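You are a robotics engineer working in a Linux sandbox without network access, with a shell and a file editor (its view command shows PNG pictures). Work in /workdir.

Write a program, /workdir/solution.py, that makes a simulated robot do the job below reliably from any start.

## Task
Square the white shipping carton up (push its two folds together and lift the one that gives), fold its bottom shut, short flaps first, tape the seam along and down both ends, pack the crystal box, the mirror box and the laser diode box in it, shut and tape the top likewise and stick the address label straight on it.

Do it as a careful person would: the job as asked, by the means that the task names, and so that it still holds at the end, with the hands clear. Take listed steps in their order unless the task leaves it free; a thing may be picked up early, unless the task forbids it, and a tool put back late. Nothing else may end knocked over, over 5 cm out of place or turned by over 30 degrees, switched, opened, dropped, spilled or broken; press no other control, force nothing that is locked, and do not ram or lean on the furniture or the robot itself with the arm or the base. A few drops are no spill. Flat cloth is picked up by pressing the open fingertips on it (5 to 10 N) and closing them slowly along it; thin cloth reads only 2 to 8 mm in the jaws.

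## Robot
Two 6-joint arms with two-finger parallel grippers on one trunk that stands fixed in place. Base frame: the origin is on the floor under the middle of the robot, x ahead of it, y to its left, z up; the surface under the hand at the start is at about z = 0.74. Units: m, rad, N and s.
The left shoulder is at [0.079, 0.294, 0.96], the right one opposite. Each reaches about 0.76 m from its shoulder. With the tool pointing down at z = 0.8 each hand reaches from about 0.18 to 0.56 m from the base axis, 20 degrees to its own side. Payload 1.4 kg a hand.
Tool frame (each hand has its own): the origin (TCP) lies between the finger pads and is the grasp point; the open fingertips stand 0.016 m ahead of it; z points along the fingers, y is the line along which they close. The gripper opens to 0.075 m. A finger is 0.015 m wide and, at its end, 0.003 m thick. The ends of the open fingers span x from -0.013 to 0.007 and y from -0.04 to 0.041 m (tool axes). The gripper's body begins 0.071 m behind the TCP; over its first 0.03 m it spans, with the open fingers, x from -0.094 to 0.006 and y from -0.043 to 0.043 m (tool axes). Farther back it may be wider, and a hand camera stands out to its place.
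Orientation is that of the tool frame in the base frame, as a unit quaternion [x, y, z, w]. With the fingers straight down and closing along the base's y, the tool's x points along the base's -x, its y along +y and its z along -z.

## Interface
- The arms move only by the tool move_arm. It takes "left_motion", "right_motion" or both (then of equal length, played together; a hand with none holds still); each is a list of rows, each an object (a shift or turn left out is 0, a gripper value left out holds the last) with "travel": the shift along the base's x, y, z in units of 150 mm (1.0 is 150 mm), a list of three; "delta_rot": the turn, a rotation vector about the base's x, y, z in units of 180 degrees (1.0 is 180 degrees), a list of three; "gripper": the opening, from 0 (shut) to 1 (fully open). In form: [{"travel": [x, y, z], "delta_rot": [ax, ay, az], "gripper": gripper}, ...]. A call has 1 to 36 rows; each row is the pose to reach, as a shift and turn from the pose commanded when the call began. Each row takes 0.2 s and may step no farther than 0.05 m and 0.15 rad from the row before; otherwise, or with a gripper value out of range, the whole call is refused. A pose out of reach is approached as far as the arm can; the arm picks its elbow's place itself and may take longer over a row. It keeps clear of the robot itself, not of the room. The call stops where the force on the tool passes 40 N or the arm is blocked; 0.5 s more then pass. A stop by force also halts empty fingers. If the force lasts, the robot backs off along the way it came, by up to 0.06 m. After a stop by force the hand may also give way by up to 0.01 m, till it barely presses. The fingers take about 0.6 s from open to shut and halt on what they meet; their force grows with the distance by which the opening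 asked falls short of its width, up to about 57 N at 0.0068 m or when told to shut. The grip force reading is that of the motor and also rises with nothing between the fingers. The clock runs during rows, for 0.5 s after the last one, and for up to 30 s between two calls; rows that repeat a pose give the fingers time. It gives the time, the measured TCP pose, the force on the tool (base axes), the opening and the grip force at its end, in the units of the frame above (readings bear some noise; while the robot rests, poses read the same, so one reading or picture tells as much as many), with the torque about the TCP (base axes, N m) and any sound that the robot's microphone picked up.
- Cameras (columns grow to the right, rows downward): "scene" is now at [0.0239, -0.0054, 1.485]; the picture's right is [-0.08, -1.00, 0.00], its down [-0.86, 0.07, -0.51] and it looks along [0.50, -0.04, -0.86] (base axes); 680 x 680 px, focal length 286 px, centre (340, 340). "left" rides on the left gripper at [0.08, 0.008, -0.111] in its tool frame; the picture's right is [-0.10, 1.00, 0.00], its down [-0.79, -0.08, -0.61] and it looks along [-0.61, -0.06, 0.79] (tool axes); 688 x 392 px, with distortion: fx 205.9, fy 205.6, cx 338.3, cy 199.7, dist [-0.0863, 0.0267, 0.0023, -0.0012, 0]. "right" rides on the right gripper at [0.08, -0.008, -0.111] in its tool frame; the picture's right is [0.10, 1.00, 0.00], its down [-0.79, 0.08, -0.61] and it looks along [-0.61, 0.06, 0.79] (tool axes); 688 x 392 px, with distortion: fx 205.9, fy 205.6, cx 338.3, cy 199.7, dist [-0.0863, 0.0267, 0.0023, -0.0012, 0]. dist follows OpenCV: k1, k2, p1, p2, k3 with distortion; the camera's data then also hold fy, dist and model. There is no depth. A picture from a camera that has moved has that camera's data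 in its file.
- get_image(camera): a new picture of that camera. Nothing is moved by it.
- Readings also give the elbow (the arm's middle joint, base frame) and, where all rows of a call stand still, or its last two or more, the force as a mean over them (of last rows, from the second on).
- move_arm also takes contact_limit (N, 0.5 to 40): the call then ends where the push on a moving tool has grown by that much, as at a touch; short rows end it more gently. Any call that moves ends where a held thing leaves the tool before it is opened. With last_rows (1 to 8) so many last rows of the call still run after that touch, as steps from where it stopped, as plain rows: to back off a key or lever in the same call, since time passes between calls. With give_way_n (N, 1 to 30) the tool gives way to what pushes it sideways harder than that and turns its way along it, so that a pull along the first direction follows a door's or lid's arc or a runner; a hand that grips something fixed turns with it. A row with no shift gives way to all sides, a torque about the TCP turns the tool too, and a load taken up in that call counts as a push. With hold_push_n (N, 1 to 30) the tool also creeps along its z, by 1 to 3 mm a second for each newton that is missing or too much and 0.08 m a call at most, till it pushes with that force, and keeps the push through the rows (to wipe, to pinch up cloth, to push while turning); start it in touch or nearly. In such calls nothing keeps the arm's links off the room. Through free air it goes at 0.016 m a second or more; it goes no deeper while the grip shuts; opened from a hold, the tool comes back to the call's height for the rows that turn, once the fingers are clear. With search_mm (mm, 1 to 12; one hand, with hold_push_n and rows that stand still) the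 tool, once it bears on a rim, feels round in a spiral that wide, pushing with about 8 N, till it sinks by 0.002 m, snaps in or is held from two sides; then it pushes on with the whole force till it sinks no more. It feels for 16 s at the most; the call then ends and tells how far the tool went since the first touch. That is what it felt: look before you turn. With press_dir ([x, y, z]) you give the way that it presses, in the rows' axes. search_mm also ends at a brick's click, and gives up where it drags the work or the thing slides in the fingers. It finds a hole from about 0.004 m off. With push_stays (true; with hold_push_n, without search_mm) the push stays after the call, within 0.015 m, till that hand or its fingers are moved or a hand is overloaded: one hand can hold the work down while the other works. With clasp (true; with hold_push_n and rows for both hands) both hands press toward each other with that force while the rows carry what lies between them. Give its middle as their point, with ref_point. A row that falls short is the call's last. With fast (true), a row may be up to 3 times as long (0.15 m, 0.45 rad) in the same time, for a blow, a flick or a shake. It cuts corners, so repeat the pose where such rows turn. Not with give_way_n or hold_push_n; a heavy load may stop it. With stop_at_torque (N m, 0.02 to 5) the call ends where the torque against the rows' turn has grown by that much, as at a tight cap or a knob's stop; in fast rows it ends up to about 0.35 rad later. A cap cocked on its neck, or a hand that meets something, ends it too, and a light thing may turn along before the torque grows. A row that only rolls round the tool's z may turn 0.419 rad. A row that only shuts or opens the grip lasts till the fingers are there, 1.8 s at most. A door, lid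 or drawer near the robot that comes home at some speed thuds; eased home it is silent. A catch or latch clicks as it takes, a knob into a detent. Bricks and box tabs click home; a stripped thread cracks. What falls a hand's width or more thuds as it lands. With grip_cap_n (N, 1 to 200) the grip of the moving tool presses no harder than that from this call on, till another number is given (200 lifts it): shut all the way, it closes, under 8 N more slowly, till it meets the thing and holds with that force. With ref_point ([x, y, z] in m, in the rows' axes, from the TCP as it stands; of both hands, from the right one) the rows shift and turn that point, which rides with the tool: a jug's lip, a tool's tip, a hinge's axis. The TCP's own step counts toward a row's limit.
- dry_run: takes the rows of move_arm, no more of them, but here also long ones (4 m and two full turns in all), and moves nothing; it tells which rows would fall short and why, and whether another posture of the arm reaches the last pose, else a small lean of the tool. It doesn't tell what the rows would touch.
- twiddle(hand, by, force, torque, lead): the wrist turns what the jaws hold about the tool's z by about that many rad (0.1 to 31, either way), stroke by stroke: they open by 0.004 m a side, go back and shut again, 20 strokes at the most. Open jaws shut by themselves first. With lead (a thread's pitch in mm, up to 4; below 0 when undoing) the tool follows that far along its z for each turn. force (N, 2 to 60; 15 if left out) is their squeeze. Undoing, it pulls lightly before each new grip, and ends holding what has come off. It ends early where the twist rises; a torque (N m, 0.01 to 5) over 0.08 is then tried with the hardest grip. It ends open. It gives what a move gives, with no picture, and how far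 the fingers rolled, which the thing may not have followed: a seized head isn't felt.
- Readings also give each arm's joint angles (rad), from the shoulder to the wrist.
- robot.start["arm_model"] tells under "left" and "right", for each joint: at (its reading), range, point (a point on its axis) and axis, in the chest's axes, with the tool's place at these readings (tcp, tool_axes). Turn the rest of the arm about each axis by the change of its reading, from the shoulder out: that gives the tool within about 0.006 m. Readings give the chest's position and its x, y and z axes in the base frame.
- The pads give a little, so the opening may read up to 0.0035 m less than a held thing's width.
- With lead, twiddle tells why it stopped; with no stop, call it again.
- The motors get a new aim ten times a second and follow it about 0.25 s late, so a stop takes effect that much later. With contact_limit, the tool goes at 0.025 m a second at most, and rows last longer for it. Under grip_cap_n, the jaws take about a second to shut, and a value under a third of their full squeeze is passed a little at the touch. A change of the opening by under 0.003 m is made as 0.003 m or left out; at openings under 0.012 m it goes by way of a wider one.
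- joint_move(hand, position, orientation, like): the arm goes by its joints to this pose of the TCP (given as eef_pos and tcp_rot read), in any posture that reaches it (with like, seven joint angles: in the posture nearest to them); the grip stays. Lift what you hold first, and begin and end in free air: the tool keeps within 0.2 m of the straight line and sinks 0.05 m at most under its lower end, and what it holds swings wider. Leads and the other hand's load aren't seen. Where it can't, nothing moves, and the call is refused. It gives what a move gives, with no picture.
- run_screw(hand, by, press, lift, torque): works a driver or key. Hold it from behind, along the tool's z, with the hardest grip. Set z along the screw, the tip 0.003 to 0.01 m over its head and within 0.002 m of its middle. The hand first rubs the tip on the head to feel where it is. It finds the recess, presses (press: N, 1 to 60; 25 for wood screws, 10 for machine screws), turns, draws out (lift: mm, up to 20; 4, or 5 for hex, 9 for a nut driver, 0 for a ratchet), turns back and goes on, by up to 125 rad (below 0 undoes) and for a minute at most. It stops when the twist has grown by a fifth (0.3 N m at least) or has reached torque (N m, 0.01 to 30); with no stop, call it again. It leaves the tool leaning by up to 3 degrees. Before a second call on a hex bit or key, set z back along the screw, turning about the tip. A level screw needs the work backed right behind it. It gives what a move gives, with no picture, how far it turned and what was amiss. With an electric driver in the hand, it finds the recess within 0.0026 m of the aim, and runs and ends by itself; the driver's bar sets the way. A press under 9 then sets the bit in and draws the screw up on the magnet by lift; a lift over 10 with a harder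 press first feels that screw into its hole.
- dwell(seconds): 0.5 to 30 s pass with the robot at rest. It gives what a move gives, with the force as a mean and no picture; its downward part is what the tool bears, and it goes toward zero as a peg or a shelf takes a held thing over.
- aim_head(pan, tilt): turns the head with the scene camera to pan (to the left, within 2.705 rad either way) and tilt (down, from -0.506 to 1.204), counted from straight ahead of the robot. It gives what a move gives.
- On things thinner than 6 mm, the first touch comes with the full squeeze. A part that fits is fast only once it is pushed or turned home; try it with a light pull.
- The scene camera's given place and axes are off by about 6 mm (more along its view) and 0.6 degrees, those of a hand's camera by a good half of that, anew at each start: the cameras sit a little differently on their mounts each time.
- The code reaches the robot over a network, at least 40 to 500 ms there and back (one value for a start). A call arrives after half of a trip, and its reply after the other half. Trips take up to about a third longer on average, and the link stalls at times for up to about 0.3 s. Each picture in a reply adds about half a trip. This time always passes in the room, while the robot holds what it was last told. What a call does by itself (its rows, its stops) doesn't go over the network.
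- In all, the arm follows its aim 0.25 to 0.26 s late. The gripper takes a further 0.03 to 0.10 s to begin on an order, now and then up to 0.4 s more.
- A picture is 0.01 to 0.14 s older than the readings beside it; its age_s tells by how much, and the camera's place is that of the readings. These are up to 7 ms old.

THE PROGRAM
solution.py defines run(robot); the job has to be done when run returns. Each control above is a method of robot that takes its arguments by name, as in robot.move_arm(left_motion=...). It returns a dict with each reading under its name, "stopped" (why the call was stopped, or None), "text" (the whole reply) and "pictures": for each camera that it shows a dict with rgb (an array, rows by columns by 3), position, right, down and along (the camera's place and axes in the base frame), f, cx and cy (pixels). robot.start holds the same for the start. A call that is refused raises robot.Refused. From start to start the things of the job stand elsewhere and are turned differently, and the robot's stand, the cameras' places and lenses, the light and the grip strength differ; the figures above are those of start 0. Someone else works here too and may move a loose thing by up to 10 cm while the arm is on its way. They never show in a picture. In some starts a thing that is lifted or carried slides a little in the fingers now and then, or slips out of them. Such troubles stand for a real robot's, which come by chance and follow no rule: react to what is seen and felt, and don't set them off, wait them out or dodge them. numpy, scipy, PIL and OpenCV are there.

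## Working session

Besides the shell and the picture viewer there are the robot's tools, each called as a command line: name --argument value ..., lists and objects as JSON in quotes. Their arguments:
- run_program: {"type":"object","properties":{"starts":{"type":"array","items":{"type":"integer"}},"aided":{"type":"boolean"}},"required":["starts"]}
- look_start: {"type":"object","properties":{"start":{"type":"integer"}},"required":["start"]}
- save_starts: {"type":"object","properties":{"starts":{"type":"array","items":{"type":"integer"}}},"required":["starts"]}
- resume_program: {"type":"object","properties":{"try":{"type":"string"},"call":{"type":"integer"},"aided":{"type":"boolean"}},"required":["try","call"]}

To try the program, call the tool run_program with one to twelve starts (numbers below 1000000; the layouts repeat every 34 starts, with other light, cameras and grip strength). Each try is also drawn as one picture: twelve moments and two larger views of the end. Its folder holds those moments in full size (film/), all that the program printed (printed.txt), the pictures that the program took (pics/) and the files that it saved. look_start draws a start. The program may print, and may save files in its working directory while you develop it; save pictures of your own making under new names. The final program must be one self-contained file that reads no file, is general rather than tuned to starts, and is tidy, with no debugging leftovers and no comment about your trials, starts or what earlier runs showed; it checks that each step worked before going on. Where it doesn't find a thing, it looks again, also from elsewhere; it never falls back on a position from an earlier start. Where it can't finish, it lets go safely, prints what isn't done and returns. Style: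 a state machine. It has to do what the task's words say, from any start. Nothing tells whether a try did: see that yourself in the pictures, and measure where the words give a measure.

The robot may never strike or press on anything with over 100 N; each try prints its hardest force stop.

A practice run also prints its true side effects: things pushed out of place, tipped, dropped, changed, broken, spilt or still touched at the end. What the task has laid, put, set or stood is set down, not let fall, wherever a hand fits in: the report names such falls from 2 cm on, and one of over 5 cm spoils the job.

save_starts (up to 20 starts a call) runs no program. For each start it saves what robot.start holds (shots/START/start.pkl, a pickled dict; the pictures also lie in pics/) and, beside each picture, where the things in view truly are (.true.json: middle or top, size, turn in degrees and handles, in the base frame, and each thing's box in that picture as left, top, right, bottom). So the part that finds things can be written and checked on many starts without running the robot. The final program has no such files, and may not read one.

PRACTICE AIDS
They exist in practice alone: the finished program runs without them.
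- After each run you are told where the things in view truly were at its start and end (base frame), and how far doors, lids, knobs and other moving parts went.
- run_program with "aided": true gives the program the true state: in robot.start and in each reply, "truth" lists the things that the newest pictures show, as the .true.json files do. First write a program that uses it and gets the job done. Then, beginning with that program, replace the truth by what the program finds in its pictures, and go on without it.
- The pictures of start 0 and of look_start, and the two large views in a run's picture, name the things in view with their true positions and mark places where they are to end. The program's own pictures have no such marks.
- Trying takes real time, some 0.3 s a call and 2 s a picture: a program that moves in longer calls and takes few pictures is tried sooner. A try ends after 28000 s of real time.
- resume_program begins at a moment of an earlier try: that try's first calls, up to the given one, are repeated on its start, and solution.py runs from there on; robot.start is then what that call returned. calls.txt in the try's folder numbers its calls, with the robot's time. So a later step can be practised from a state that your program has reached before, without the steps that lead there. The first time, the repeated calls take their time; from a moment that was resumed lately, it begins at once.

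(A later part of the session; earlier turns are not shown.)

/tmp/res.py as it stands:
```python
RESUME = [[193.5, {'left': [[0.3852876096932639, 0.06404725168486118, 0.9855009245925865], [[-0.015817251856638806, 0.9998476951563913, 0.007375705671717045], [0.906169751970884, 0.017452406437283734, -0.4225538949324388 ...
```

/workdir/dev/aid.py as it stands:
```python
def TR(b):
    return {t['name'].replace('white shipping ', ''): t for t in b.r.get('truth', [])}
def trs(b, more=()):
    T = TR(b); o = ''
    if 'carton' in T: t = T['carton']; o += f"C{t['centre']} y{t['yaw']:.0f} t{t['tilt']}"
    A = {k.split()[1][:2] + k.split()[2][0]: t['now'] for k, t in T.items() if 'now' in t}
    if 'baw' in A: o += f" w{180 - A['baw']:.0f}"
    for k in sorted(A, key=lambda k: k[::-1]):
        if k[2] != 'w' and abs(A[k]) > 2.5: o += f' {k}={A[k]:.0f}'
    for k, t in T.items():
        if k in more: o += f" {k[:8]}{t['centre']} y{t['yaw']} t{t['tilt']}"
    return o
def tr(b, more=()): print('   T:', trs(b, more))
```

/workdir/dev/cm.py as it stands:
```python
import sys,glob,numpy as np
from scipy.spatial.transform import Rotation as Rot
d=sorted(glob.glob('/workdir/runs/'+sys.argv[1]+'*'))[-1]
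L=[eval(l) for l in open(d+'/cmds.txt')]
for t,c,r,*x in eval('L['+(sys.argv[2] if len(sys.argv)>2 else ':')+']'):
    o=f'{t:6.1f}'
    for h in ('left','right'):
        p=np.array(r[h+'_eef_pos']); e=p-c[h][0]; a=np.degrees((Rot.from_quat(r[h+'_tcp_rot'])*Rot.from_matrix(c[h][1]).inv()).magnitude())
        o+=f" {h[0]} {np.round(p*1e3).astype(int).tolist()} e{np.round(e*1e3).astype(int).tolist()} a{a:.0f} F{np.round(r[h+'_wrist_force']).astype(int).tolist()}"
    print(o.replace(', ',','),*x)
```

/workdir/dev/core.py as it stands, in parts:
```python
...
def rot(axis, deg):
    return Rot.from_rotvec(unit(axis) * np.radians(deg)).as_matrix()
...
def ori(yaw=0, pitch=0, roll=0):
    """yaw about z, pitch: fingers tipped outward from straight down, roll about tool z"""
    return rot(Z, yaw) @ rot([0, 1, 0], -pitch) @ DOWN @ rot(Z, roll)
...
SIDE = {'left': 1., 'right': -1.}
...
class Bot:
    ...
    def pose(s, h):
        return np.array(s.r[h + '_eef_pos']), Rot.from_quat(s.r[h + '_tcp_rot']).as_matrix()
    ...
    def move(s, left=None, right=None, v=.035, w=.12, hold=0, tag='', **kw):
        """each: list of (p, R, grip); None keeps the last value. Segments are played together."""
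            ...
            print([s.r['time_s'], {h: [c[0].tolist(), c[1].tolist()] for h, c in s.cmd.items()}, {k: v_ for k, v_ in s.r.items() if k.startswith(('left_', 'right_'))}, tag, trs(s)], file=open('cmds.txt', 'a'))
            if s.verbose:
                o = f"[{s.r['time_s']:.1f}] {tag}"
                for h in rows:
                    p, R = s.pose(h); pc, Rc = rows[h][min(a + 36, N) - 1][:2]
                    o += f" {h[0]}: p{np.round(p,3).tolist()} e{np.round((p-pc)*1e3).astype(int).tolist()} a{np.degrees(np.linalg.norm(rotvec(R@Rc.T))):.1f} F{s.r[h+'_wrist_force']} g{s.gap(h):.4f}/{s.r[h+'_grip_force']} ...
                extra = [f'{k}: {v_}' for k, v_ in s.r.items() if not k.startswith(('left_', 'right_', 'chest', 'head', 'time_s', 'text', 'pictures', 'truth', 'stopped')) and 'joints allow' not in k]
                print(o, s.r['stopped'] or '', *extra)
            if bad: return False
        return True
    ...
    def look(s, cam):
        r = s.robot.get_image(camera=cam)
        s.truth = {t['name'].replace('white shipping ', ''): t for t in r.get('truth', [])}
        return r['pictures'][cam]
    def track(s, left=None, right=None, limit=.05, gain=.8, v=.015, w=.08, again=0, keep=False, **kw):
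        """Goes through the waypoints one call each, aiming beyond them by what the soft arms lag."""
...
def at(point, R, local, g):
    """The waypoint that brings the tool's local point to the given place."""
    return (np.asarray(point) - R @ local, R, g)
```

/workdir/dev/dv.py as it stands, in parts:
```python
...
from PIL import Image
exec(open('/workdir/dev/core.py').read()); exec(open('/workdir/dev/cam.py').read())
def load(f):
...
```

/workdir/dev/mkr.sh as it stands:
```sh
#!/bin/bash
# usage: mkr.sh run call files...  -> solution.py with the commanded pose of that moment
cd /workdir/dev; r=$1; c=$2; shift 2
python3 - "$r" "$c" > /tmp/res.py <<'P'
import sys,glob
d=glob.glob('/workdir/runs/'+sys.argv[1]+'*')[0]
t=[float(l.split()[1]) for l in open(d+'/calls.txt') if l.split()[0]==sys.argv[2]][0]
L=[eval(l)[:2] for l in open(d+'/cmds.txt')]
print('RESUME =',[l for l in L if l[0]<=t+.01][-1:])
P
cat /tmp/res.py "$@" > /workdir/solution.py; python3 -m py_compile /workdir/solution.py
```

resume_program --try "017_start20" --call 57 --aided true

```text
start 20: the program ran to its end; ended at 253 s after 46 calls; force stops 0; side effects: pk carton back bottom is still touched; picture: runs/021_start20/film.png
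truly, at the start (base frame, m): white shipping carton middle [0.41, -0.111, 0.742], turned -88.0 degrees; crystal box middle [0.315, 0.209, 0.757], turned 171.0 degrees; white shipping carton inside top [0.365, -0.113, 0.818], turned -88.0 degrees; mirror box middle [0.371, 0.118, 0.757], turned -10.0 degrees; laser diode box middle [0.462, 0.199, 0.755], turned 42.0 degrees; address label middle [0.578, 0.125, 0.815], turned -105.0 degrees; white shipping carton front bottom flap middle [0.321, -0.114, 0.742], turned to 0.0 degrees (shut 90.0, open 0.0); white shipping carton left bottom flap middle [0.324, -0.079, 0.748], turned to 0.0 degrees (shut 90.0, open 0.0); white shipping carton back bottom flap middle [0.326, -0.264, 0.751], turned to 0.0 degrees (shut 90.0, open 0.0); white shipping carton left wall middle [0.409, -0.076, 0.748], turned to 2.0 degrees (shut 90.0, open 0.0); white shipping carton back wall middle [0.415, -0.261, 0.751], turned to 178.0 degrees (shut 90.0, open 0.0); white shipping carton left top flap middle [0.493, -0.073, 0.748], turned to 0.0 degrees (shut 90.0, open 0.0); white shipping carton front top flap middle [0.498, -0.108, 0.742], turned to 0.0 degrees (shut 90.0, open 0.0); white shipping carton back top flap middle [0.503, -0.258, 0.751], turned to 0.0 degrees (shut 90.0, open 0.0); label feeder middle [0.604, 0.119, 0.777], turned -105.0 degrees
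truly, at the end (base frame, m): white shipping carton middle [0.215, -0.087, 0.862], turned -81.0 degrees; crystal box middle [0.315, 0.209, 0.757], turned 171.0 degrees; white shipping carton inside top [0.29, -0.075, 0.909], turned -81.0 degrees; mirror box middle [0.371, 0.118, 0.757], turned -10.0 degrees; laser diode box middle [0.462, 0.199, 0.755], turned 42.0 degrees; address label middle [0.578, 0.125, 0.815], turned -105.0 degrees; white shipping carton back bottom flap middle [0.367, -0.07, 0.955], turned to -2.6 degrees (shut 90.0, open 0.0); white shipping carton right bottom flap middle [0.304, -0.155, 0.927], turned to 64.7 degrees (shut 90.0, open 0.0); white shipping carton left bottom flap middle [0.276, -0.003, 0.926], turned to 66.0 degrees (shut 90.0, open 0.0); white shipping carton back wall middle [0.367, -0.07, 0.866], turned to 93.0 degrees (shut 90.0, open 0.0); white shipping carton right wall middle [0.309, -0.189, 0.864], turned to 87.0 degrees (shut 90.0, open 0.0); white shipping carton left wall middle [0.274, 0.032, 0.864], turned to 87.0 degrees (shut 90.0, open 0.0); white shipping carton front bottom flap middle [0.212, -0.088, 0.951], turned to -1.3 degrees (shut 90.0, open 0.0); white shipping carton back top flap middle [0.374, -0.069, 0.778], turned to -7.5 degrees (shut 90.0, open 0.0); white shipping carton left top flap middle [0.276, 0.031, 0.779], turned to 0.7 degrees (shut 90.0, open 0.0); white shipping carton right top flap middle [0.311, -0.189, 0.779], turned to 0.5 degrees (shut 90.0, open 0.0)
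truly, parts that move: white shipping carton front bottom flap turns from 90 (shut) to 0 (open) degrees: 0 at the start, -4.9 to 1 on the way, -1.3 at the end; white shipping carton left bottom flap turns from 90 (shut) to 0 (open) degrees: 0 at the start, 0 to 123.3 on the way, 66 at the end; white shipping carton back bottom flap turns from 90 (shut) to 0 (open) degrees: 0 at the start, -16.9 to 18 on the way, -2.6 at the end; white shipping carton left wall turns from 90 (shut) to 0 (open) degrees: 2 at the start, 2 to 89.5 on the way, 87 at the end; white shipping carton back wall turns from 90 (shut) to 0 (open) degrees: 178 at the start, 90.5 to 178 on the way, 93 at the end; white shipping carton left top flap turns from 90 (shut) to 0 (open) degrees: 0 at the start, 0 to 1.3 on the way, 0.7 at the end; white shipping carton front top flap turns from 90 (shut) to 0 (open) degrees: 0 at the start, 0 to 0.6 on the way, 0.4 at the end; white shipping carton back top flap turns from 90 (shut) to 0 (open) degrees: 0 at the start, -20.7 to 2.8 on the way, -7.5 at the end
[ 0.38898842 -0.09067362  0.916     ]
[ 0.39489584 -0.08302247  0.916     ]
[ 0.38758366 -0.07105584  0.916     ]
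   T: C[0.215, -0.087, 0.862] y-81 t89 w87 bab=-3 leb=66 rib=65 bat=-8
```

```bash
cd /workdir; python3 dev/cm.py 021 | sed -n '4,9p;15,20p;23,50p'; python3 dev/sheet.py last scene 3 3 "(270,210,520,430)" 1.8
```

```text
 199.5 l [387,42,904] e[-5,0,-13] a2 F[-1,3,0] r [390,-202,986] e[0,-10,-3] a3 F[4,-4,2] fold C[0.316, -0.09, 0.866] y-88 t90 w89 leb=6 rib=10
 200.7 l [386,43,904] e[-5,2,-14] a2 F[-2,3,0] r [392,-188,982] e[2,-16,-1] a4 F[-2,-5,2] fold C[0.319, -0.088, 0.866] y-86 t90 w87 leb=7 rib=22
 202.0 l [385,43,904] e[-7,4,-15] a2 F[0,3,1] r [391,-171,972] e[2,-16,0] a5 F[1,-5,2] fold C[0.319, -0.088, 0.866] y-86 t90 w87 leb=8 rib=40
 203.2 l [386,43,904] e[-8,6,-16] a3 F[0,3,1] r [391,-159,960] e[3,-16,1] a5 F[-2,-4,1] fold C[0.319, -0.087, 0.866] y-86 t90 w87 leb=8 rib=55
 204.5 l [387,43,904] e[-7,8,-17] a3 F[1,3,2] r [391,-154,950] e[4,-16,6] a4 F[0,-4,4] fold C[0.319, -0.087, 0.866] y-86 t90 w87 leb=7 rib=68
 205.7 l [389,42,905] e[-6,9,-18] a3 F[-1,2,0] r [392,-147,931] e[5,-11,7] a3 F[0,-3,4] fold C[0.32, -0.088, 0.866] y-87 t90 w87 leb=7 rib=91
 214.8 l [389,27,986] e[-6,5,-13] a2 F[-3,4,-1] r [402,-217,904] e[0,-6,-5] a2 F[0,-2,0] fold C[0.324, -0.091, 0.869] y-87 t90 w88 leb=10 rib=46
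 216.0 l [391,19,980] e[-5,16,-13] a3 F[-1,6,2] r [402,-218,903] e[1,-9,-7] a3 F[1,-4,0] fold C[0.316, -0.095, 0.869] y-82 t90 w85 leb=16 rib=46
 217.2 l [390,3,971] e[-6,22,-13] a5 F[-6,8,0] r [403,-219,904] e[2,-13,-7] a4 F[-3,-4,-1] fold C[0.314, -0.097, 0.866] y-81 t90 w84 leb=34 rib=46
 218.6 l [391,-10,961] e[-6,25,-11] a6 F[4,4,4] r [404,-219,905] e[4,-17,-8] a5 F[-1,-4,-1] fold C[0.314, -0.097, 0.866] y-81 t90 w84 leb=52 rib=46 frb=-3
 219.8 l [394,-16,952] e[-4,28,-4] a6 F[0,6,6] r [404,-219,905] e[6,-20,-8] a6 F[1,-6,1] fold C[0.315, -0.097, 0.866] y-82 t90 w85 leb=63 rib=46 frb=-5
 220.9 l [399,-38,937] e[3,12,2] a4 F[0,2,4] r [403,-215,906] e[7,-20,-7] a6 F[1,-5,-1] fold C[0.313, -0.092, 0.866] y-85 t90 w87 leb=88 rib=46
 226.9 l [434,3,1016] e[-4,-5,-11] a2 F[-5,4,-4] r [452,-138,1025] e[-1,0,-2] a1 F[-2,-1,-1]  C[0.312, -0.079, 0.866] y-84 t90 w87 leb=42 rib=46
 228.9 l [435,1,974] e[-3,-6,-8] a2 F[2,0,1] r [453,-136,980] e[0,1,-2] a0 F[-3,-2,-1] down C[0.312, -0.079, 0.866] y-84 t90 w87 leb=56 rib=50
 230.1 l [437,1,960] e[-3,-11,2] a4 F[0,-1,3] r [455,-136,957] e[2,3,4] a1 F[3,1,3] down C[0.312, -0.079, 0.866] y-84 t90 w87 leb=67 rib=69
 231.5 l [439,0,933] e[-1,-18,9] a5 F[-1,-1,5] r [455,-135,934] e[4,5,12] a2 F[1,1,8] down C[0.313, -0.079, 0.866] y-84 t90 w87 leb=99 rib=98
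 232.6 l [441,1,931] e[2,-23,15] a7 F[-1,-3,7] r [457,-134,933] e[7,8,20] a3 F[2,1,6] down C[0.315, -0.079, 0.866] y-84 t90 w88 leb=102 rib=99 bat=3
 234.2 l [436,5,929] e[9,-24,8] a7 F[2,-3,2] r [451,-136,929] e[13,10,13] a4 F[5,4,4] pitch C[0.311, -0.079, 0.866] y-84 t90 w88 bab=9 leb=117 rib=116
 235.8 l [416,8,938] e[5,-21,7] a6 F[2,-3,2] r [429,-136,941] e[7,14,15] a3 F[2,2,4] pitch C[0.297, -0.079, 0.866] y-84 t85 w90 bab=18 leb=123 rib=120
 237.4 l [415,8,938] e[6,-19,8] a6 F[2,-2,2] r [431,-137,939] e[9,16,16] a4 F[1,2,2] close C[0.281, -0.08, 0.866] y-83 t90 w89 bab=14 leb=108 rib=111
 239.0 l [415,6,940] e[9,-19,14] a7 F[3,-2,3] r [433,-139,942] e[15,16,24] a6 F[1,2,3] close C[0.28, -0.08, 0.866] y-83 t90 w88 bab=15 leb=99 rib=103
 240.5 l [415,4,941] e[14,-20,23] a9 F[1,-2,4] r [433,-140,944] e[23,17,36] a9 F[3,2,2] close C[0.277, -0.08, 0.866] y-83 t90 w88 bab=17 leb=91 rib=96
 242.0 l [414,3,940] e[20,-21,32] a11 F[0,0,8] r [433,-139,943] e[31,18,46] a11 F[1,0,6] close C[0.275, -0.081, 0.866] y-82 t90 w87 bab=18 leb=87 rib=94
 243.7 l [395,0,940] e[20,-24,28] a11 F[5,-3,6] r [412,-142,939] e[30,16,37] a10 F[5,2,5] flat C[0.255, -0.082, 0.866] y-84 t90 w87 bab=16 leb=87 rib=99 bat=-5
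 245.7 l [386,1,936] e[23,-24,26] a12 F[2,-1,5] r [399,-144,932] e[29,15,31] a9 F[0,0,5] flat C[0.239, -0.083, 0.866] y-83 t90 w87 bab=6 leb=94 rib=108 bat=-8
 247.1 l [389,3,934] e[35,-23,28] a14 F[2,0,6] r [393,-145,930] e[30,15,30] a9 F[-3,0,7] flat C[0.237, -0.084, 0.866] y-83 t90 w87 leb=96 rib=105 bat=-9
 248.5 l [382,2,927] e[37,-23,29] a14 F[2,0,11] r [387,-145,926] e[25,14,31] a9 F[0,1,14] flat C[0.224, -0.085, 0.864] y-83 t91 w87 bab=-15 leb=94 rib=99 bat=-21
 249.5 l [381,2,926] e[38,-22,33] a15 F[4,0,10] r [389,-144,926] e[23,14,35] a8 F[-5,0,13] flat C[0.223, -0.085, 0.864] y-83 t91 w87 bab=-17 leb=95 rib=99 bat=-21
 252.7 l [378,-3,999] e[-4,-5,-16] a1 F[4,-2,0] r [398,-142,1011] e[1,1,-4] a1 F[-2,-1,-2]  C[0.215, -0.087, 0.862] y-81 t89 w87 bab=-3 leb=66 rib=65 bat=-8
/workdir/runs/021_start20 3 (1350, 396)
```

View /workdir/pics/a.png

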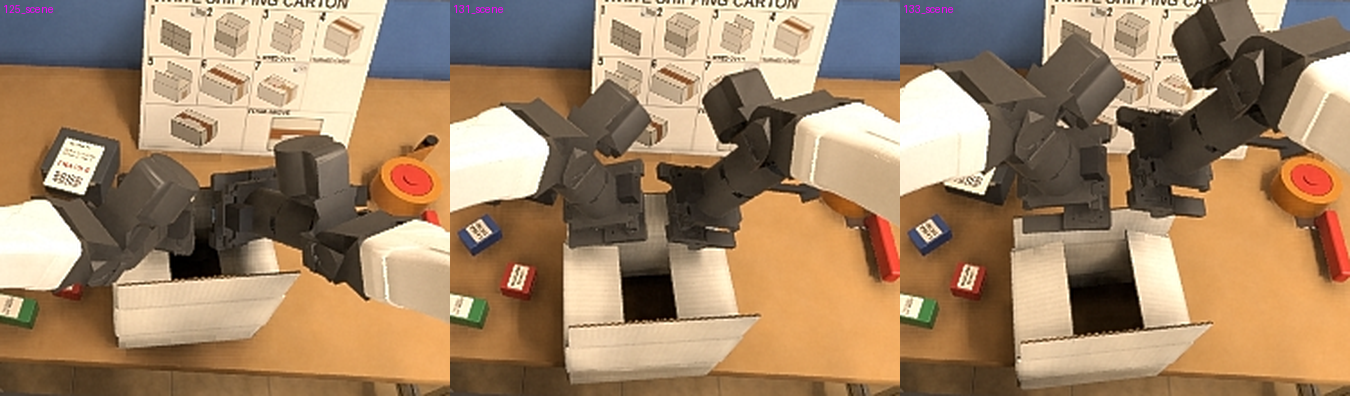

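```bash
cd /workdir; grep -n "22[2-7]\.\d*" runs/021_start20/calls.txt; awk '$2>221 && $2<228' runs/021_start20/calls.txt; cat > dev/e9.py <<'E'
def run(robot):
    b=Bot(robot); b.verbose=False
    def loc():
        b.look('scene')
        t=b.truth['carton']; M=rot(Z,t['yaw']+90); C=np.array(t['centre'])+M@[.076,0,0]; C[2]=.916; return C,M
    C,M=loc()
    def A(x,z,th,g,y=.06):
        return at(C+M@[.075+x,y,z+.002],M@rot([0,1,0],-th)@ori(-90,12),[.002,-g/2,.016],g)
    def B(x,y,z,th=0):
        return at(C+M@[x,y,z+.002],M@rot([0,1,0],-th)@ori(90,38),[.005,0,.016],0)
    b.move(left=[A(-.02,.075,35,.075)],right=[B(-.025,-.085,.09)])
    D=-.014
    b.track(left=[A(-.02,z,35,.075) for z in (.04,.01,D,D)],right=[B(-.025,-.062,z) for z in (.04,.01,-.008,-.008)],tag='down')
    b.track(left=[A(-.01,D,38,.055),A(-.003,D,42,.035),A(-.001,D,48,.022),A(-.001,D,52,.018)],right=[B(-.025,-.062,-.008)],keep=True,tag='bend'); b.look('scene')
    b.move(right=[B(-.03,-.07,.07),B(.03,-.07,.075)],v=.02)
    b.track(right=[B(.028,-.07,.045),B(.028,-.07,.035)],tag='take'); b.look('scene')
    p,R=b.cmd['left']
    b.move(left=[(p+R[:,1]*.008,R,.04),(p+M@[0,.05,.025]+R[:,1]*.008,R,.04),(p+M@[0,.1,.04],R,.04)],v=.012,tag='leave')
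    b.track(right=[B(.028,-.07,z) for z in (.02,.005,-.003)],keep=True,tag='flat'); b.look('scene')
    b.move(right=[B(.028,-.07,.08)],tag='up'); C,M=loc()
E
dev/mkr.sh 021 83 core.py aid.py e9.py
```

```text
80:80 222.8 s move_arm
81:81 224.2 s move_arm
82:82 224.5 s get_image
83:83 226.9 s move_arm
84:84 227.2 s get_image
80 222.8 s move_arm
81 224.2 s move_arm
82 224.5 s get_image
83 226.9 s move_arm
84 227.2 s get_imagegrep: warning: stray \ before d
```

resume_program --try "021_start20" --call 83 --aided true

```text
start 20: the program ran to its end; ended at 254 s after 21 calls; force stops 0; side effects: none; picture: runs/022_start20/film.png
truly, at the start (base frame, m): white shipping carton middle [0.41, -0.111, 0.742], turned -88.0 degrees; crystal box middle [0.315, 0.209, 0.757], turned 171.0 degrees; white shipping carton inside top [0.365, -0.113, 0.818], turned -88.0 degrees; mirror box middle [0.371, 0.118, 0.757], turned -10.0 degrees; laser diode box middle [0.462, 0.199, 0.755], turned 42.0 degrees; address label middle [0.578, 0.125, 0.815], turned -105.0 degrees; white shipping carton front bottom flap middle [0.321, -0.114, 0.742], turned to 0.0 degrees (shut 90.0, open 0.0); white shipping carton left bottom flap middle [0.324, -0.079, 0.748], turned to 0.0 degrees (shut 90.0, open 0.0); white shipping carton back bottom flap middle [0.326, -0.264, 0.751], turned to 0.0 degrees (shut 90.0, open 0.0); white shipping carton left wall middle [0.409, -0.076, 0.748], turned to 2.0 degrees (shut 90.0, open 0.0); white shipping carton back wall middle [0.415, -0.261, 0.751], turned to 178.0 degrees (shut 90.0, open 0.0); white shipping carton left top flap middle [0.493, -0.073, 0.748], turned to 0.0 degrees (shut 90.0, open 0.0); white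 shipping carton front top flap middle [0.498, -0.108, 0.742], turned to 0.0 degrees (shut 90.0, open 0.0); white shipping carton back top flap middle [0.503, -0.258, 0.751], turned to 0.0 degrees (shut 90.0, open 0.0); label feeder middle [0.604, 0.119, 0.777], turned -105.0 degrees
truly, at the end (base frame, m): white shipping carton middle [0.32, -0.05, 0.866], turned -84.0 degrees; crystal box middle [0.315, 0.209, 0.757], turned 171.0 degrees; white shipping carton inside top [0.396, -0.041, 0.911], turned -84.0 degrees; mirror box middle [0.371, 0.118, 0.757], turned -10.0 degrees; laser diode box middle [0.462, 0.199, 0.755], turned 42.0 degrees; address label middle [0.578, 0.125, 0.815], turned -105.0 degrees; white shipping carton right bottom flap middle [0.404, -0.115, 0.922], turned to 77.5 degrees (shut 90.0, open 0.0); white shipping carton left bottom flap middle [0.388, 0.033, 0.921], turned to 78.8 degrees (shut 90.0, open 0.0); white shipping carton left wall middle [0.384, 0.07, 0.866], turned to 90.1 degrees (shut 90.0, open 0.0); white shipping carton back bottom flap middle [0.464, -0.033, 0.954], turned to 13.5 degrees (shut 90.0, open 0.0); white shipping carton right wall middle [0.408, -0.152, 0.866], turned to 90.1 degrees (shut 90.0, open 0.0); white shipping carton front bottom flap middle [0.319, -0.05, 0.955], turned to -1.3 degrees (shut 90.0, open 0.0); white shipping carton back wall middle [0.472, -0.032, 0.866], turned to 89.9 degrees (shut 90.0, open 0.0); white shipping carton left top flap middle [0.384, 0.069, 0.782], turned to 1.3 degrees (shut 90.0, open 0.0); white shipping carton right top flap middle [0.408, -0.151, 0.782], turned to 1.3 degrees (shut 90.0, open 0.0); white shipping carton back top flap middle [0.472, -0.032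, 0.778], turned to 0.5 degrees (shut 90.0, open 0.0)
truly, parts that move: white shipping carton front bottom flap turns from 90 (shut) to 0 (open) degrees: 0 at the start, -4.9 to 1 on the way, -1.3 at the end; white shipping carton left bottom flap turns from 90 (shut) to 0 (open) degrees: 0 at the start, 0 to 98.2 on the way, 78.8 at the end; white shipping carton back bottom flap turns from 90 (shut) to 0 (open) degrees: 0 at the start, -2.4 to 34.9 on the way, 13.5 at the end; white shipping carton left wall turns from 90 (shut) to 0 (open) degrees: 2 at the start, 2 to 91.5 on the way, 90.1 at the end; white shipping carton back wall turns from 90 (shut) to 0 (open) degrees: 178 at the start, 88.5 to 178 on the way, 89.9 at the end; white shipping carton left top flap turns from 90 (shut) to 0 (open) degrees: 0 at the start, 0 to 1.3 on the way, 1.3 at the end; white shipping carton front top flap turns from 90 (shut) to 0 (open) degrees: 0 at the start, -0.6 to 0.6 on the way, -0.5 at the end; white shipping carton back top flap turns from 90 (shut) to 0 (open) degrees: 0 at the start, 0 to 1.2 on the way, 0.5 at the end
```

```bash
cd /workdir; python3 dev/cm.py 022; python3 dev/sheet.py last scene 4 4 "(280,220,500,420)" 1.6
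```

```text
 229.2 l [453,-5,1016] e[-4,-3,-11] a2 F[-3,4,-2] r [373,-162,1021] e[1,2,-2] a1 F[4,1,2]  C[0.312, -0.079, 0.866] y-84 t90 w87 leb=42 rib=46
 230.8 l [457,-13,990] e[0,-11,-3] a3 F[2,-2,3] r [371,-141,973] e[1,0,-1] a1 F[-2,-1,0] down C[0.313, -0.079, 0.866] y-83 t90 w87 leb=58 rib=51
 232.1 l [458,-6,968] e[0,-13,3] a4 F[-3,4,0] r [371,-136,951] e[2,5,6] a1 F[3,1,4] down C[0.313, -0.079, 0.866] y-83 t90 w87 leb=72 rib=71
 233.3 l [459,-7,947] e[2,-17,10] a6 F[0,-3,4] r [372,-137,932] e[3,9,10] a2 F[-1,1,3] down C[0.313, -0.08, 0.866] y-83 t90 w88 leb=92 rib=91
 234.3 l [460,-7,941] e[4,-21,11] a7 F[-2,0,3] r [372,-137,928] e[5,12,12] a3 F[2,4,4] down C[0.313, -0.08, 0.866] y-83 t90 w88 leb=98 rib=94
 235.8 l [463,-4,941] e[9,-22,18] a8 F[1,-2,6] r [370,-142,924] e[5,10,9] a3 F[1,1,3] bend C[0.315, -0.083, 0.866] y-84 t90 w90 bab=3 leb=92 rib=100
 237.4 l [461,-4,938] e[14,-24,27] a9 F[1,-3,7] r [369,-143,923] e[4,9,7] a2 F[-1,0,3] bend C[0.317, -0.084, 0.866] y-85 t90 w92 bab=18 leb=87 rib=100
 239.2 l [459,-7,936] e[0,0,0] a0 F[0,0,1] r [369,-140,927] e[0,0,0] a0 F[0,1,2] bend C[0.32, -0.079, 0.866] y-87 t89 w91 bab=35 leb=87 rib=97
 242.3 l [459,-7,936] e[0,0,0] a0 F[0,0,2] r [424,-146,1006] e[-1,-2,-2] a1 F[-1,0,0]  C[0.32, -0.079, 0.866] y-87 t89 w91 bab=35 leb=87 rib=83
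 243.7 l [459,-7,936] e[0,0,0] a0 F[0,1,1] r [422,-145,973] e[-1,-2,-5] a1 F[3,0,0] take C[0.32, -0.079, 0.866] y-87 t89 w91 bab=35 leb=87 rib=83
 244.7 l [459,-7,936] e[0,0,0] a0 F[0,1,1] r [422,-146,970] e[-3,-3,-3] a1 F[-4,0,-1] take C[0.32, -0.079, 0.866] y-87 t89 w91 bab=35 leb=87 rib=83
 248.2 l [445,93,970] e[-4,1,-6] a2 F[2,-2,0] r [422,-145,970] e[-3,-3,-3] a1 F[0,0,0] leave C[0.319, -0.051, 0.866] y-84 t90 w91 bab=14 leb=81 rib=76
 249.4 l [445,93,970] e[-4,1,-7] a2 F[1,-1,1] r [424,-143,955] e[-2,-2,-2] a1 F[-4,-1,-2] flat C[0.319, -0.051, 0.866] y-84 t90 w91 bab=14 leb=81 rib=76
 250.6 l [445,93,970] e[-4,1,-7] a2 F[0,-1,-1] r [425,-145,941] e[0,-3,0] a1 F[2,1,2] flat C[0.319, -0.051, 0.866] y-84 t90 w91 bab=14 leb=81 rib=76
 251.8 l [445,93,970] e[-4,1,-7] a2 F[0,0,1] r [425,-143,935] e[1,-3,3] a1 F[0,-1,3] flat C[0.32, -0.05, 0.866] y-84 t90 w90 bab=14 leb=79 rib=78
 253.8 l [445,93,970] e[-4,1,-7] a2 F[1,-1,0] r [422,-145,1011] e[-2,-1,-3] a1 F[-6,-1,-3] up C[0.32, -0.05, 0.866] y-84 t90 w90 bab=14 leb=79 rib=78
/workdir/runs/022_start20 4 (1408, 320)
```

View /workdir/pics/a.png

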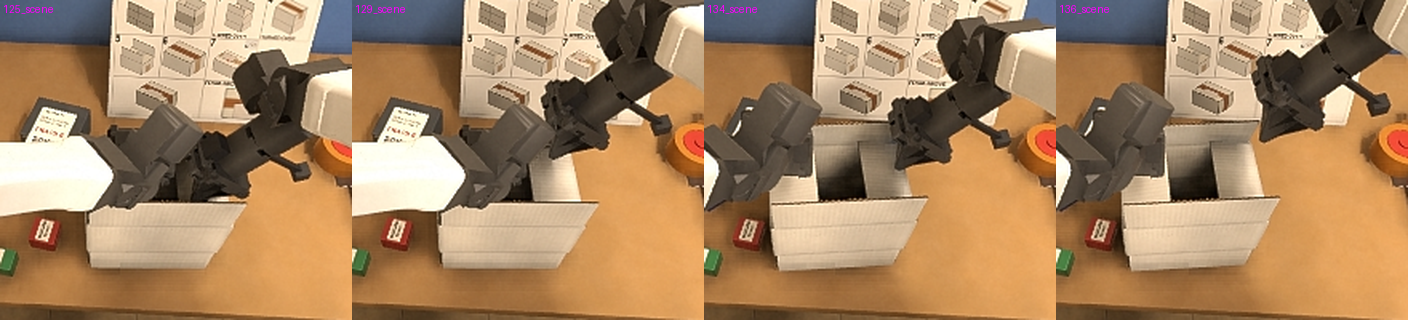

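```bash
cd /workdir; python3 - <<'E'
s=open('dev/core.py').read()
s=s.replace("            if bad: return False","            if bad: print('!!', s.r['time_s'], tag, str(bad)[:200]); return False")
open('dev/core.py','w').write(s)
E
tail -1 runs/022_start20/calls.txt; cat > dev/e10.py <<'E'
def run(robot):
    b=Bot(robot); b.verbose=False
    def loc():
        b.look('scene')
        t=b.truth['carton']; M=rot(Z,t['yaw']+90); C=np.array(t['centre'])+M@[.0765,0,0]; C[2]=.92; return C,M
    C,M=loc()
    def P(h,x,y,z,th=0,tilt=33):
        return at(C+M@[x,y,z],M@rot([0,1,0],-th)@ori(-90*SIDE[h],tilt),[.003,0,.016],0)
    def arc(h,s,a,off=0,r=.056,th=0):
        a=np.radians(a); return P(h,s*(.08-r*np.sin(a)+off*np.cos(a)),0,r*np.cos(a)+off*np.sin(a)+.002,th)
    b.move(left=[P('left',-.05,.17,.06,25),P('left',-.13,.15,.05,25),P('left',-.11,0,-.015,25)],right=[P('right',.03,-.1,.1,10),P('right',.11,-.06,.09,10),arc('right',1,0,.04,th=10)])
    b.track(left=[P('left',-.09,0,-.015,25),P('left',-.08,0,-.015,25)],right=[arc('right',1,a,th=10) for a in (-10,10,25,40,55,70,85,95,100)],tag='far'); b.look('scene')
    b.move(left=[P('left',-.11,0,-.015,25),arc('left',-1,0,.04,th=10)],right=[(b.pose('right')[0]+.07*Z,),P('right',.11,0,.06)],v=.02,tag='up'); C,M=loc()
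    b.move(right=[P('right',.11,0,-.02)])
    b.track(right=[P('right',.098,0,-.02),P('right',.088,0,-.02)],left=[arc('left',-1,a,th=10) for a in (-15,5,20,35,50,65,80,95,100)],tag='near'); b.look('scene')
    b.move(right=[P('right',.11,0,-.02),P('right',.11,-.05,.07),([.35,-.42,.98],ori(0,0),.075)],left=[(b.pose('left')[0]+.07*Z,),(b.pose('left')[0]+[0,.1,.07],),([.3,.3,.98],ori(0,10))],v=.03,tag='up'); C,M=loc()
E
dev/mkr.sh 022 104 core.py aid.py e10.py
```

```text
104 254.1 s get_image
```

resume_program --try "022_start20" --call 104 --aided true

```text
start 20: the program ran to its end; ended at 290 s after 27 calls; force stops 0; side effects: none; picture: runs/023_start20/film.png
truly, at the start (base frame, m): white shipping carton middle [0.41, -0.111, 0.742], turned -88.0 degrees; crystal box middle [0.315, 0.209, 0.757], turned 171.0 degrees; white shipping carton inside top [0.365, -0.113, 0.818], turned -88.0 degrees; mirror box middle [0.371, 0.118, 0.757], turned -10.0 degrees; laser diode box middle [0.462, 0.199, 0.755], turned 42.0 degrees; address label middle [0.578, 0.125, 0.815], turned -105.0 degrees; white shipping carton front bottom flap middle [0.321, -0.114, 0.742], turned to 0.0 degrees (shut 90.0, open 0.0); white shipping carton left bottom flap middle [0.324, -0.079, 0.748], turned to 0.0 degrees (shut 90.0, open 0.0); white shipping carton back bottom flap middle [0.326, -0.264, 0.751], turned to 0.0 degrees (shut 90.0, open 0.0); white shipping carton left wall middle [0.409, -0.076, 0.748], turned to 2.0 degrees (shut 90.0, open 0.0); white shipping carton back wall middle [0.415, -0.261, 0.751], turned to 178.0 degrees (shut 90.0, open 0.0); white shipping carton left top flap middle [0.493, -0.073, 0.748], turned to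 0.0 degrees (shut 90.0, open 0.0); white shipping carton front top flap middle [0.498, -0.108, 0.742], turned to 0.0 degrees (shut 90.0, open 0.0); white shipping carton back top flap middle [0.503, -0.258, 0.751], turned to 0.0 degrees (shut 90.0, open 0.0); label feeder middle [0.604, 0.119, 0.777], turned -105.0 degrees
truly, at the end (base frame, m): white shipping carton middle [0.348, -0.012, 0.866], turned -102.0 degrees; crystal box middle [0.315, 0.209, 0.757], turned 171.0 degrees; white shipping carton inside top [0.423, -0.028, 0.911], turned -102.0 degrees; mirror box middle [0.373, 0.124, 0.757], turned -10.0 degrees; laser diode box middle [0.462, 0.199, 0.755], turned 42.0 degrees; address label middle [0.578, 0.125, 0.815], turned -105.0 degrees; white shipping carton back bottom flap middle [0.488, -0.044, 0.954], turned to 14.5 degrees (shut 90.0, open 0.0); white shipping carton front bottom flap middle [0.35, -0.013, 0.955], turned to 3.8 degrees (shut 90.0, open 0.0); white shipping carton right bottom flap middle [0.408, -0.101, 0.919], turned to 81.6 degrees (shut 90.0, open 0.0); white shipping carton back wall middle [0.498, -0.046, 0.866], turned to 90.8 degrees (shut 90.0, open 0.0); white shipping carton left bottom flap middle [0.438, 0.044, 0.922], turned to 76.3 degrees (shut 90.0, open 0.0); white shipping carton right wall middle [0.399, -0.138, 0.866], turned to 89.2 degrees (shut 90.0, open 0.0); white shipping carton left wall middle [0.446, 0.08, 0.866], turned to 89.2 degrees (shut 90.0, open 0.0); white shipping carton back top flap middle [0.493, -0.045, 0.778], turned to 7.1 degrees (shut 90.0, open 0.0); white shipping carton right top flap middle [0.399, -0.137, 0.781], turned to 1.3 degrees (shut 90.0, open 0.0); white shipping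 carton front top flap middle [0.347, -0.012, 0.778], turned to -1.3 degrees (shut 90.0, open 0.0)
truly, parts that move: white shipping carton front bottom flap turns from 90 (shut) to 0 (open) degrees: 0 at the start, -1.5 to 16.2 on the way, 3.8 at the end; white shipping carton left bottom flap turns from 90 (shut) to 0 (open) degrees: 0 at the start, 0 to 98.2 on the way, 76.3 at the end; white shipping carton back bottom flap turns from 90 (shut) to 0 (open) degrees: 0 at the start, -1.8 to 34.9 on the way, 14.5 at the end; white shipping carton left wall turns from 90 (shut) to 0 (open) degrees: 2 at the start, 2 to 91.5 on the way, 89.2 at the end; white shipping carton back wall turns from 90 (shut) to 0 (open) degrees: 178 at the start, 88.5 to 178 on the way, 90.8 at the end; white shipping carton left top flap turns from 90 (shut) to 0 (open) degrees: 0 at the start, 0 to 0 on the way, 0 at the end; white shipping carton front top flap turns from 90 (shut) to 0 (open) degrees: 0 at the start, -8.2 to 6.9 on the way, -1.3 at the end; white shipping carton back top flap turns from 90 (shut) to 0 (open) degrees: 0 at the start, -0.2 to 18.9 on the way, 7.1 at the end
!! reach up right 7 14 [ 0.451 -0.039  1.019] None
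!! 272.7 up ['right hand out of reach, approached as far as the arm can: row 7 (row 7: joint 4 at its end (1 is at the shoulder); short by 0.004 m and 0.0 rad)']
!! reach up right 7 23 [ 0.5   -0.095  1.005] None
!! 289.0 up ['right hand out of reach, approached as far as the arm can: row 8 (row 8: joint 4 at its end (1 is at the shoulder); short by 0.026 m and 0.0 rad)']
```

```bash
cd /workdir; python3 dev/cm.py 023; python3 dev/sheet.py last scene 4 4 "(280,220,500,420)" 1.6
```

```text
 258.2 l [277,-44,914] e[-3,4,-5] a2 F[-1,3,0] r [512,-40,991] e[-1,-4,-2] a1 F[-7,-4,-3]  C[0.307, -0.057, 0.866] y-79 t90 w90 bab=13 leb=79 rib=78
 259.8 l [295,-44,914] e[-4,2,-4] a1 F[-2,4,0] r [484,-43,987] e[1,-4,-5] a1 F[4,1,3] far C[0.316, -0.055, 0.866] y-81 t90 w90 bab=13 leb=79 rib=78
 261.1 l [307,-43,916] e[-6,3,-6] a2 F[-3,2,-1] r [468,-41,991] e[5,-3,-4] a1 F[6,2,2] far C[0.324, -0.053, 0.866] y-82 t90 w90 bab=13 leb=79 rib=77
 262.4 l [306,-44,916] e[-9,3,-8] a3 F[-2,2,0] r [464,-43,994] e[18,-4,2] a4 F[9,2,2] far C[0.322, -0.054, 0.866] y-83 t89 w90 bab=14 leb=79 rib=77 frb=3
 263.5 l [304,-45,916] e[-14,3,-10] a4 F[-4,1,0] r [459,-44,995] e[36,-3,16] a9 F[2,-1,2] far C[0.32, -0.054, 0.866] y-83 t88 w90 bab=14 leb=79 rib=78 frb=4
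 264.9 l [301,-47,915] e[-22,1,-13] a6 F[-4,-2,2] r [456,-43,990] e[59,-2,33] a15 F[4,-3,5] far C[0.316, -0.054, 0.866] y-82 t90 w90 bab=14 leb=79 rib=78 frb=4 frt=7
 266.3 l [302,-46,915] e[-28,0,-16] a7 F[-7,1,1] r [454,-42,988] e[77,1,56] a22 F[5,-4,11] far C[0.316, -0.054, 0.866] y-82 t90 w90 bab=14 leb=79 rib=78 frb=4 frt=7
 267.6 l [307,-44,915] e[-29,1,-19] a8 F[-5,0,0] r [459,-39,984] e[82,7,71] a23 F[8,-4,18] far C[0.321, -0.052, 0.866] y-82 t90 w90 bab=15 leb=79 rib=78 frb=3 bat=3
 268.8 l [311,-44,917] e[-27,1,-20] a7 F[-4,-1,0] r [464,-38,985] e[84,11,86] a25 F[0,-7,18] far C[0.325, -0.052, 0.866] y-82 t90 w90 bab=15 leb=80 rib=78 bat=6
 269.9 l [312,-44,918] e[-24,2,-20] a7 F[-4,0,-2] r [468,-36,980] e[85,15,88] a26 F[4,-3,20] far C[0.327, -0.051, 0.866] y-82 t90 w90 bab=15 leb=80 rib=78 bat=7
 272.7 l [291,-47,918] e[0,0,0] a0 F[1,0,2] r [449,-45,996] e[0,0,0] a0 F[8,4,3] up C[0.31, -0.052, 0.866] y-86 t88 w90 bab=15 leb=80 rib=79
 274.6 l [292,-47,917] e[1,1,0] a0 F[1,-1,0] r [486,-39,942] e[-11,6,27] a2 F[3,0,10]  C[0.315, -0.052, 0.87] y-85 t91 w90 bab=15 leb=80 rib=79
 276.4 l [292,-46,994] e[3,2,3] a1 F[-2,2,-3] r [480,-38,943] e[-4,8,28] a3 F[2,1,8] near C[0.312, -0.052, 0.866] y-85 t90 w90 bab=15 leb=80 rib=79
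 277.6 l [303,-46,992] e[-3,1,2] a0 F[-5,4,-1] r [483,-39,944] e[5,14,51] a7 F[-1,-1,14] near C[0.312, -0.052, 0.866] y-85 t90 w90 bab=15 leb=80 rib=79
 278.9 l [313,-47,990] e[-12,-1,3] a2 F[0,-4,2] r [487,-38,942] e[16,21,73] a10 F[2,0,20] near C[0.316, -0.052, 0.866] y-85 t90 w90 bab=16 leb=80 rib=79 frb=6 bat=5
 280.1 l [323,-46,986] e[-23,-3,5] a4 F[-7,2,0] r [490,-39,939] e[24,22,71] a12 F[-2,-2,18] near C[0.322, -0.051, 0.866] y-85 t90 w90 bab=16 leb=80 rib=79 frb=10 bat=9
 281.4 l [333,-48,978] e[-34,-7,10] a6 F[-6,-1,7] r [496,-38,939] e[36,22,69] a14 F[6,2,18] near C[0.328, -0.051, 0.866] y-85 t91 w90 bab=17 leb=80 rib=80 frb=15 bat=13 frt=-4
 282.7 l [339,-51,967] e[-46,-14,15] a9 F[-11,1,6] r [501,-37,937] e[48,23,65] a17 F[5,1,14] near C[0.335, -0.05, 0.866] y-85 t91 w90 bab=18 leb=81 rib=80 frb=15 bat=18 frt=-8
 283.8 l [340,-54,955] e[-62,-24,22] a13 F[-14,0,10] r [501,-37,937] e[54,24,61] a18 F[9,2,16] near C[0.336, -0.05, 0.866] y-85 t91 w90 bab=19 leb=81 rib=80 frb=16 bat=19 frt=-8
 285.0 l [334,-59,936] e[-69,-33,20] a16 F[-14,-1,10] r [499,-36,937] e[56,24,58] a18 F[7,3,14] near C[0.337, -0.05, 0.866] y-85 t91 w90 bab=20 leb=82 rib=81 frb=12 bat=19 frt=-8
 286.1 l [340,-56,932] e[-62,-34,18] a15 F[-13,-1,9] r [500,-39,936] e[58,22,56] a18 F[6,2,13] near C[0.344, -0.046, 0.866] y-87 t91 w90 bab=22 leb=82 rib=82 frb=8 bat=19 rit=3 frt=-8
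 289.0 l [342,45,1005] e[0,0,0] a0 F[3,-4,2] r [489,-80,982] e[0,0,0] a0 F[8,3,3] up C[0.348, -0.012, 0.866] y-102 t90 w89 bab=14 leb=76 rib=82 frb=4 bat=7
/workdir/runs/023_start20 4 (1408, 320)
```

View /workdir/pics/a.png

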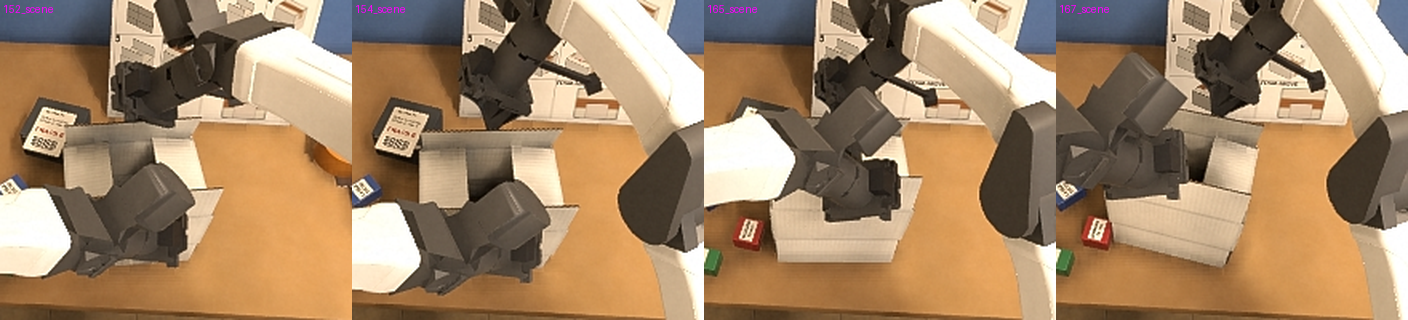

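```bash
cd /workdir; cat > dev/e9.py <<'E'
def run(robot):
    b=Bot(robot); b.verbose=False
    def loc():
        b.look('scene')
        t=b.truth['carton']; M=rot(Z,t['yaw']+90); C=np.array(t['centre'])+M@[.0765,0,0]; C[2]=.915; return C,M
    C,M=loc()
    def A(x,z,th,g,y=.07,gc=None):
        p,R,g=at(C+M@[.075+x,y,z],M@rot([0,1,0],-th)@ori(-90,42),[.006,-g/2,.016],g)
        return p,R,g if gc is None else gc
    def B(x,y,z,th=0):
        return at(C+M@[x,y,z],M@rot([0,1,0],-th)@ori(90,38),[.005,0,.016],0)
    b.move(left=[A(-.025,.075,25,.075,.09)],right=[B(-.025,-.085,.09)])
    D=-.008
    b.track(left=[A(-.025,z,25,.075) for z in (.04,.01,D,D)],right=[B(-.025,-.062,z) for z in (.04,.01,-.008,-.008)],tag='down')
    b.track(left=[A(-.015,D,32,.052),A(-.007,D,38,.03),A(-.003,-.005,44,.014),A(-.002,-.003,52,.008),A(-.002,-.003,58,.008)],right=[B(-.025,-.062,-.008)],keep=True,again=1,tag='bend'); b.look('scene')
    b.move(right=[B(-.035,-.07,.06),B(.03,-.07,.075)],v=.02)
    b.track(right=[B(.03,-.065,.04),B(.03,-.065,.03)],tag='take'); b.look('scene')
    p,R=b.pose('left')
    b.move(left=[(p,R,.018),(p-R[:,2]*.11,R,.018)],v=.012,tag='leave')
    b.track(right=[B(.03,-.065,z) for z in (.018,.005,0,0)],keep=True,tag='flat'); b.look('scene')
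E
dev/mkr.sh 021 83 core.py aid.py e9.py
```

```text
(no output)
```

resume_program --try "021_start20" --call 83 --aided true

```text
start 20: the program ran to its end; ended at 252 s after 20 calls; force stops 0; side effects: pk carton left bottom is still touched; pk carton back bottom is still touched; picture: runs/024_start20/film.png
truly, at the start (base frame, m): white shipping carton middle [0.41, -0.111, 0.742], turned -88.0 degrees; crystal box middle [0.315, 0.209, 0.757], turned 171.0 degrees; white shipping carton inside top [0.365, -0.113, 0.818], turned -88.0 degrees; mirror box middle [0.371, 0.118, 0.757], turned -10.0 degrees; laser diode box middle [0.462, 0.199, 0.755], turned 42.0 degrees; address label middle [0.578, 0.125, 0.815], turned -105.0 degrees; white shipping carton front bottom flap middle [0.321, -0.114, 0.742], turned to 0.0 degrees (shut 90.0, open 0.0); white shipping carton left bottom flap middle [0.324, -0.079, 0.748], turned to 0.0 degrees (shut 90.0, open 0.0); white shipping carton back bottom flap middle [0.326, -0.264, 0.751], turned to 0.0 degrees (shut 90.0, open 0.0); white shipping carton left wall middle [0.409, -0.076, 0.748], turned to 2.0 degrees (shut 90.0, open 0.0); white shipping carton back wall middle [0.415, -0.261, 0.751], turned to 178.0 degrees (shut 90.0, open 0.0); white shipping carton left top flap middle [0.493, -0.073, 0.748], turned to 0.0 degrees (shut 90.0, open 0.0); white shipping carton front top flap middle [0.498, -0.108, 0.742], turned to 0.0 degrees (shut 90.0, open 0.0); white shipping carton back top flap middle [0.503, -0.258, 0.751], turned to 0.0 degrees (shut 90.0, open 0.0); label feeder middle [0.604, 0.119, 0.777], turned -105.0 degrees
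truly, at the end (base frame, m): white shipping carton middle [0.292, -0.023, 0.859], turned -72.0 degrees; crystal box middle [0.315, 0.209, 0.757], turned 171.0 degrees; white shipping carton inside top [0.345, -0.007, 0.928], turned -72.0 degrees; mirror box middle [0.366, 0.143, 0.757], turned 5.0 degrees; address label middle [0.578, 0.125, 0.815], turned -105.0 degrees; white shipping carton right wall middle [0.395, -0.111, 0.886], turned to 88.1 degrees (shut 90.0, open 0.0); white shipping carton back bottom flap middle [0.39, 0.002, 0.992], turned to 16.5 degrees (shut 90.0, open 0.0); white shipping carton left bottom flap middle [0.32, 0.06, 0.934], turned to 83.6 degrees (shut 90.0, open 0.0); white shipping carton right bottom flap middle [0.367, -0.08, 0.932], turned to 86.1 degrees (shut 90.0, open 0.0); white shipping carton back wall middle [0.43, 0.015, 0.915], turned to 91.9 degrees (shut 90.0, open 0.0); white shipping carton left wall middle [0.327, 0.103, 0.888], turned to 88.1 degrees (shut 90.0, open 0.0); white shipping carton right top flap middle [0.424, -0.1, 0.807], turned to 1.3 degrees (shut 90.0, open 0.0); white shipping carton front bottom flap middle [0.26, -0.034, 0.941], turned to -1.4 degrees (shut 90.0, open 0.0); white shipping carton back top flap middle [0.46, 0.026, 0.832], turned to 0.3 degrees (shut 90.0, open 0.0); white shipping carton front top flap middle [0.324, -0.012, 0.776], turned to 1.8 degrees (shut 90.0, open 0.0); label feeder middle [0.604, 0.119, 0.777], turned -105.0 degrees
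truly, parts that move: white shipping carton front bottom flap turns from 90 (shut) to 0 (open) degrees: 0 at the start, -1.5 to 0 on the way, -1.4 at the end; white shipping carton left bottom flap turns from 90 (shut) to 0 (open) degrees: 0 at the start, 0 to 99 on the way, 83.6 at the end; white shipping carton back bottom flap turns from 90 (shut) to 0 (open) degrees: 0 at the start, -1.8 to 38.6 on the way, 16.5 at the end; white shipping carton left wall turns from 90 (shut) to 0 (open) degrees: 2 at the start, 2 to 88.5 on the way, 88.1 at the end; white shipping carton back wall turns from 90 (shut) to 0 (open) degrees: 178 at the start, 91.5 to 178 on the way, 91.9 at the end; white shipping carton left top flap turns from 90 (shut) to 0 (open) degrees: 0 at the start, 0 to 0 on the way, 0 at the end; white shipping carton front top flap turns from 90 (shut) to 0 (open) degrees: 0 at the start, -0.2 to 1.8 on the way, 1.8 at the end; white shipping carton back top flap turns from 90 (shut) to 0 (open) degrees: 0 at the start, 0 to 2 on the way, 0.3 at the end
!! 238.2 bend stopped in row 2 (left hand): the held thing left the tool; the commanded pose is now the measured one
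```

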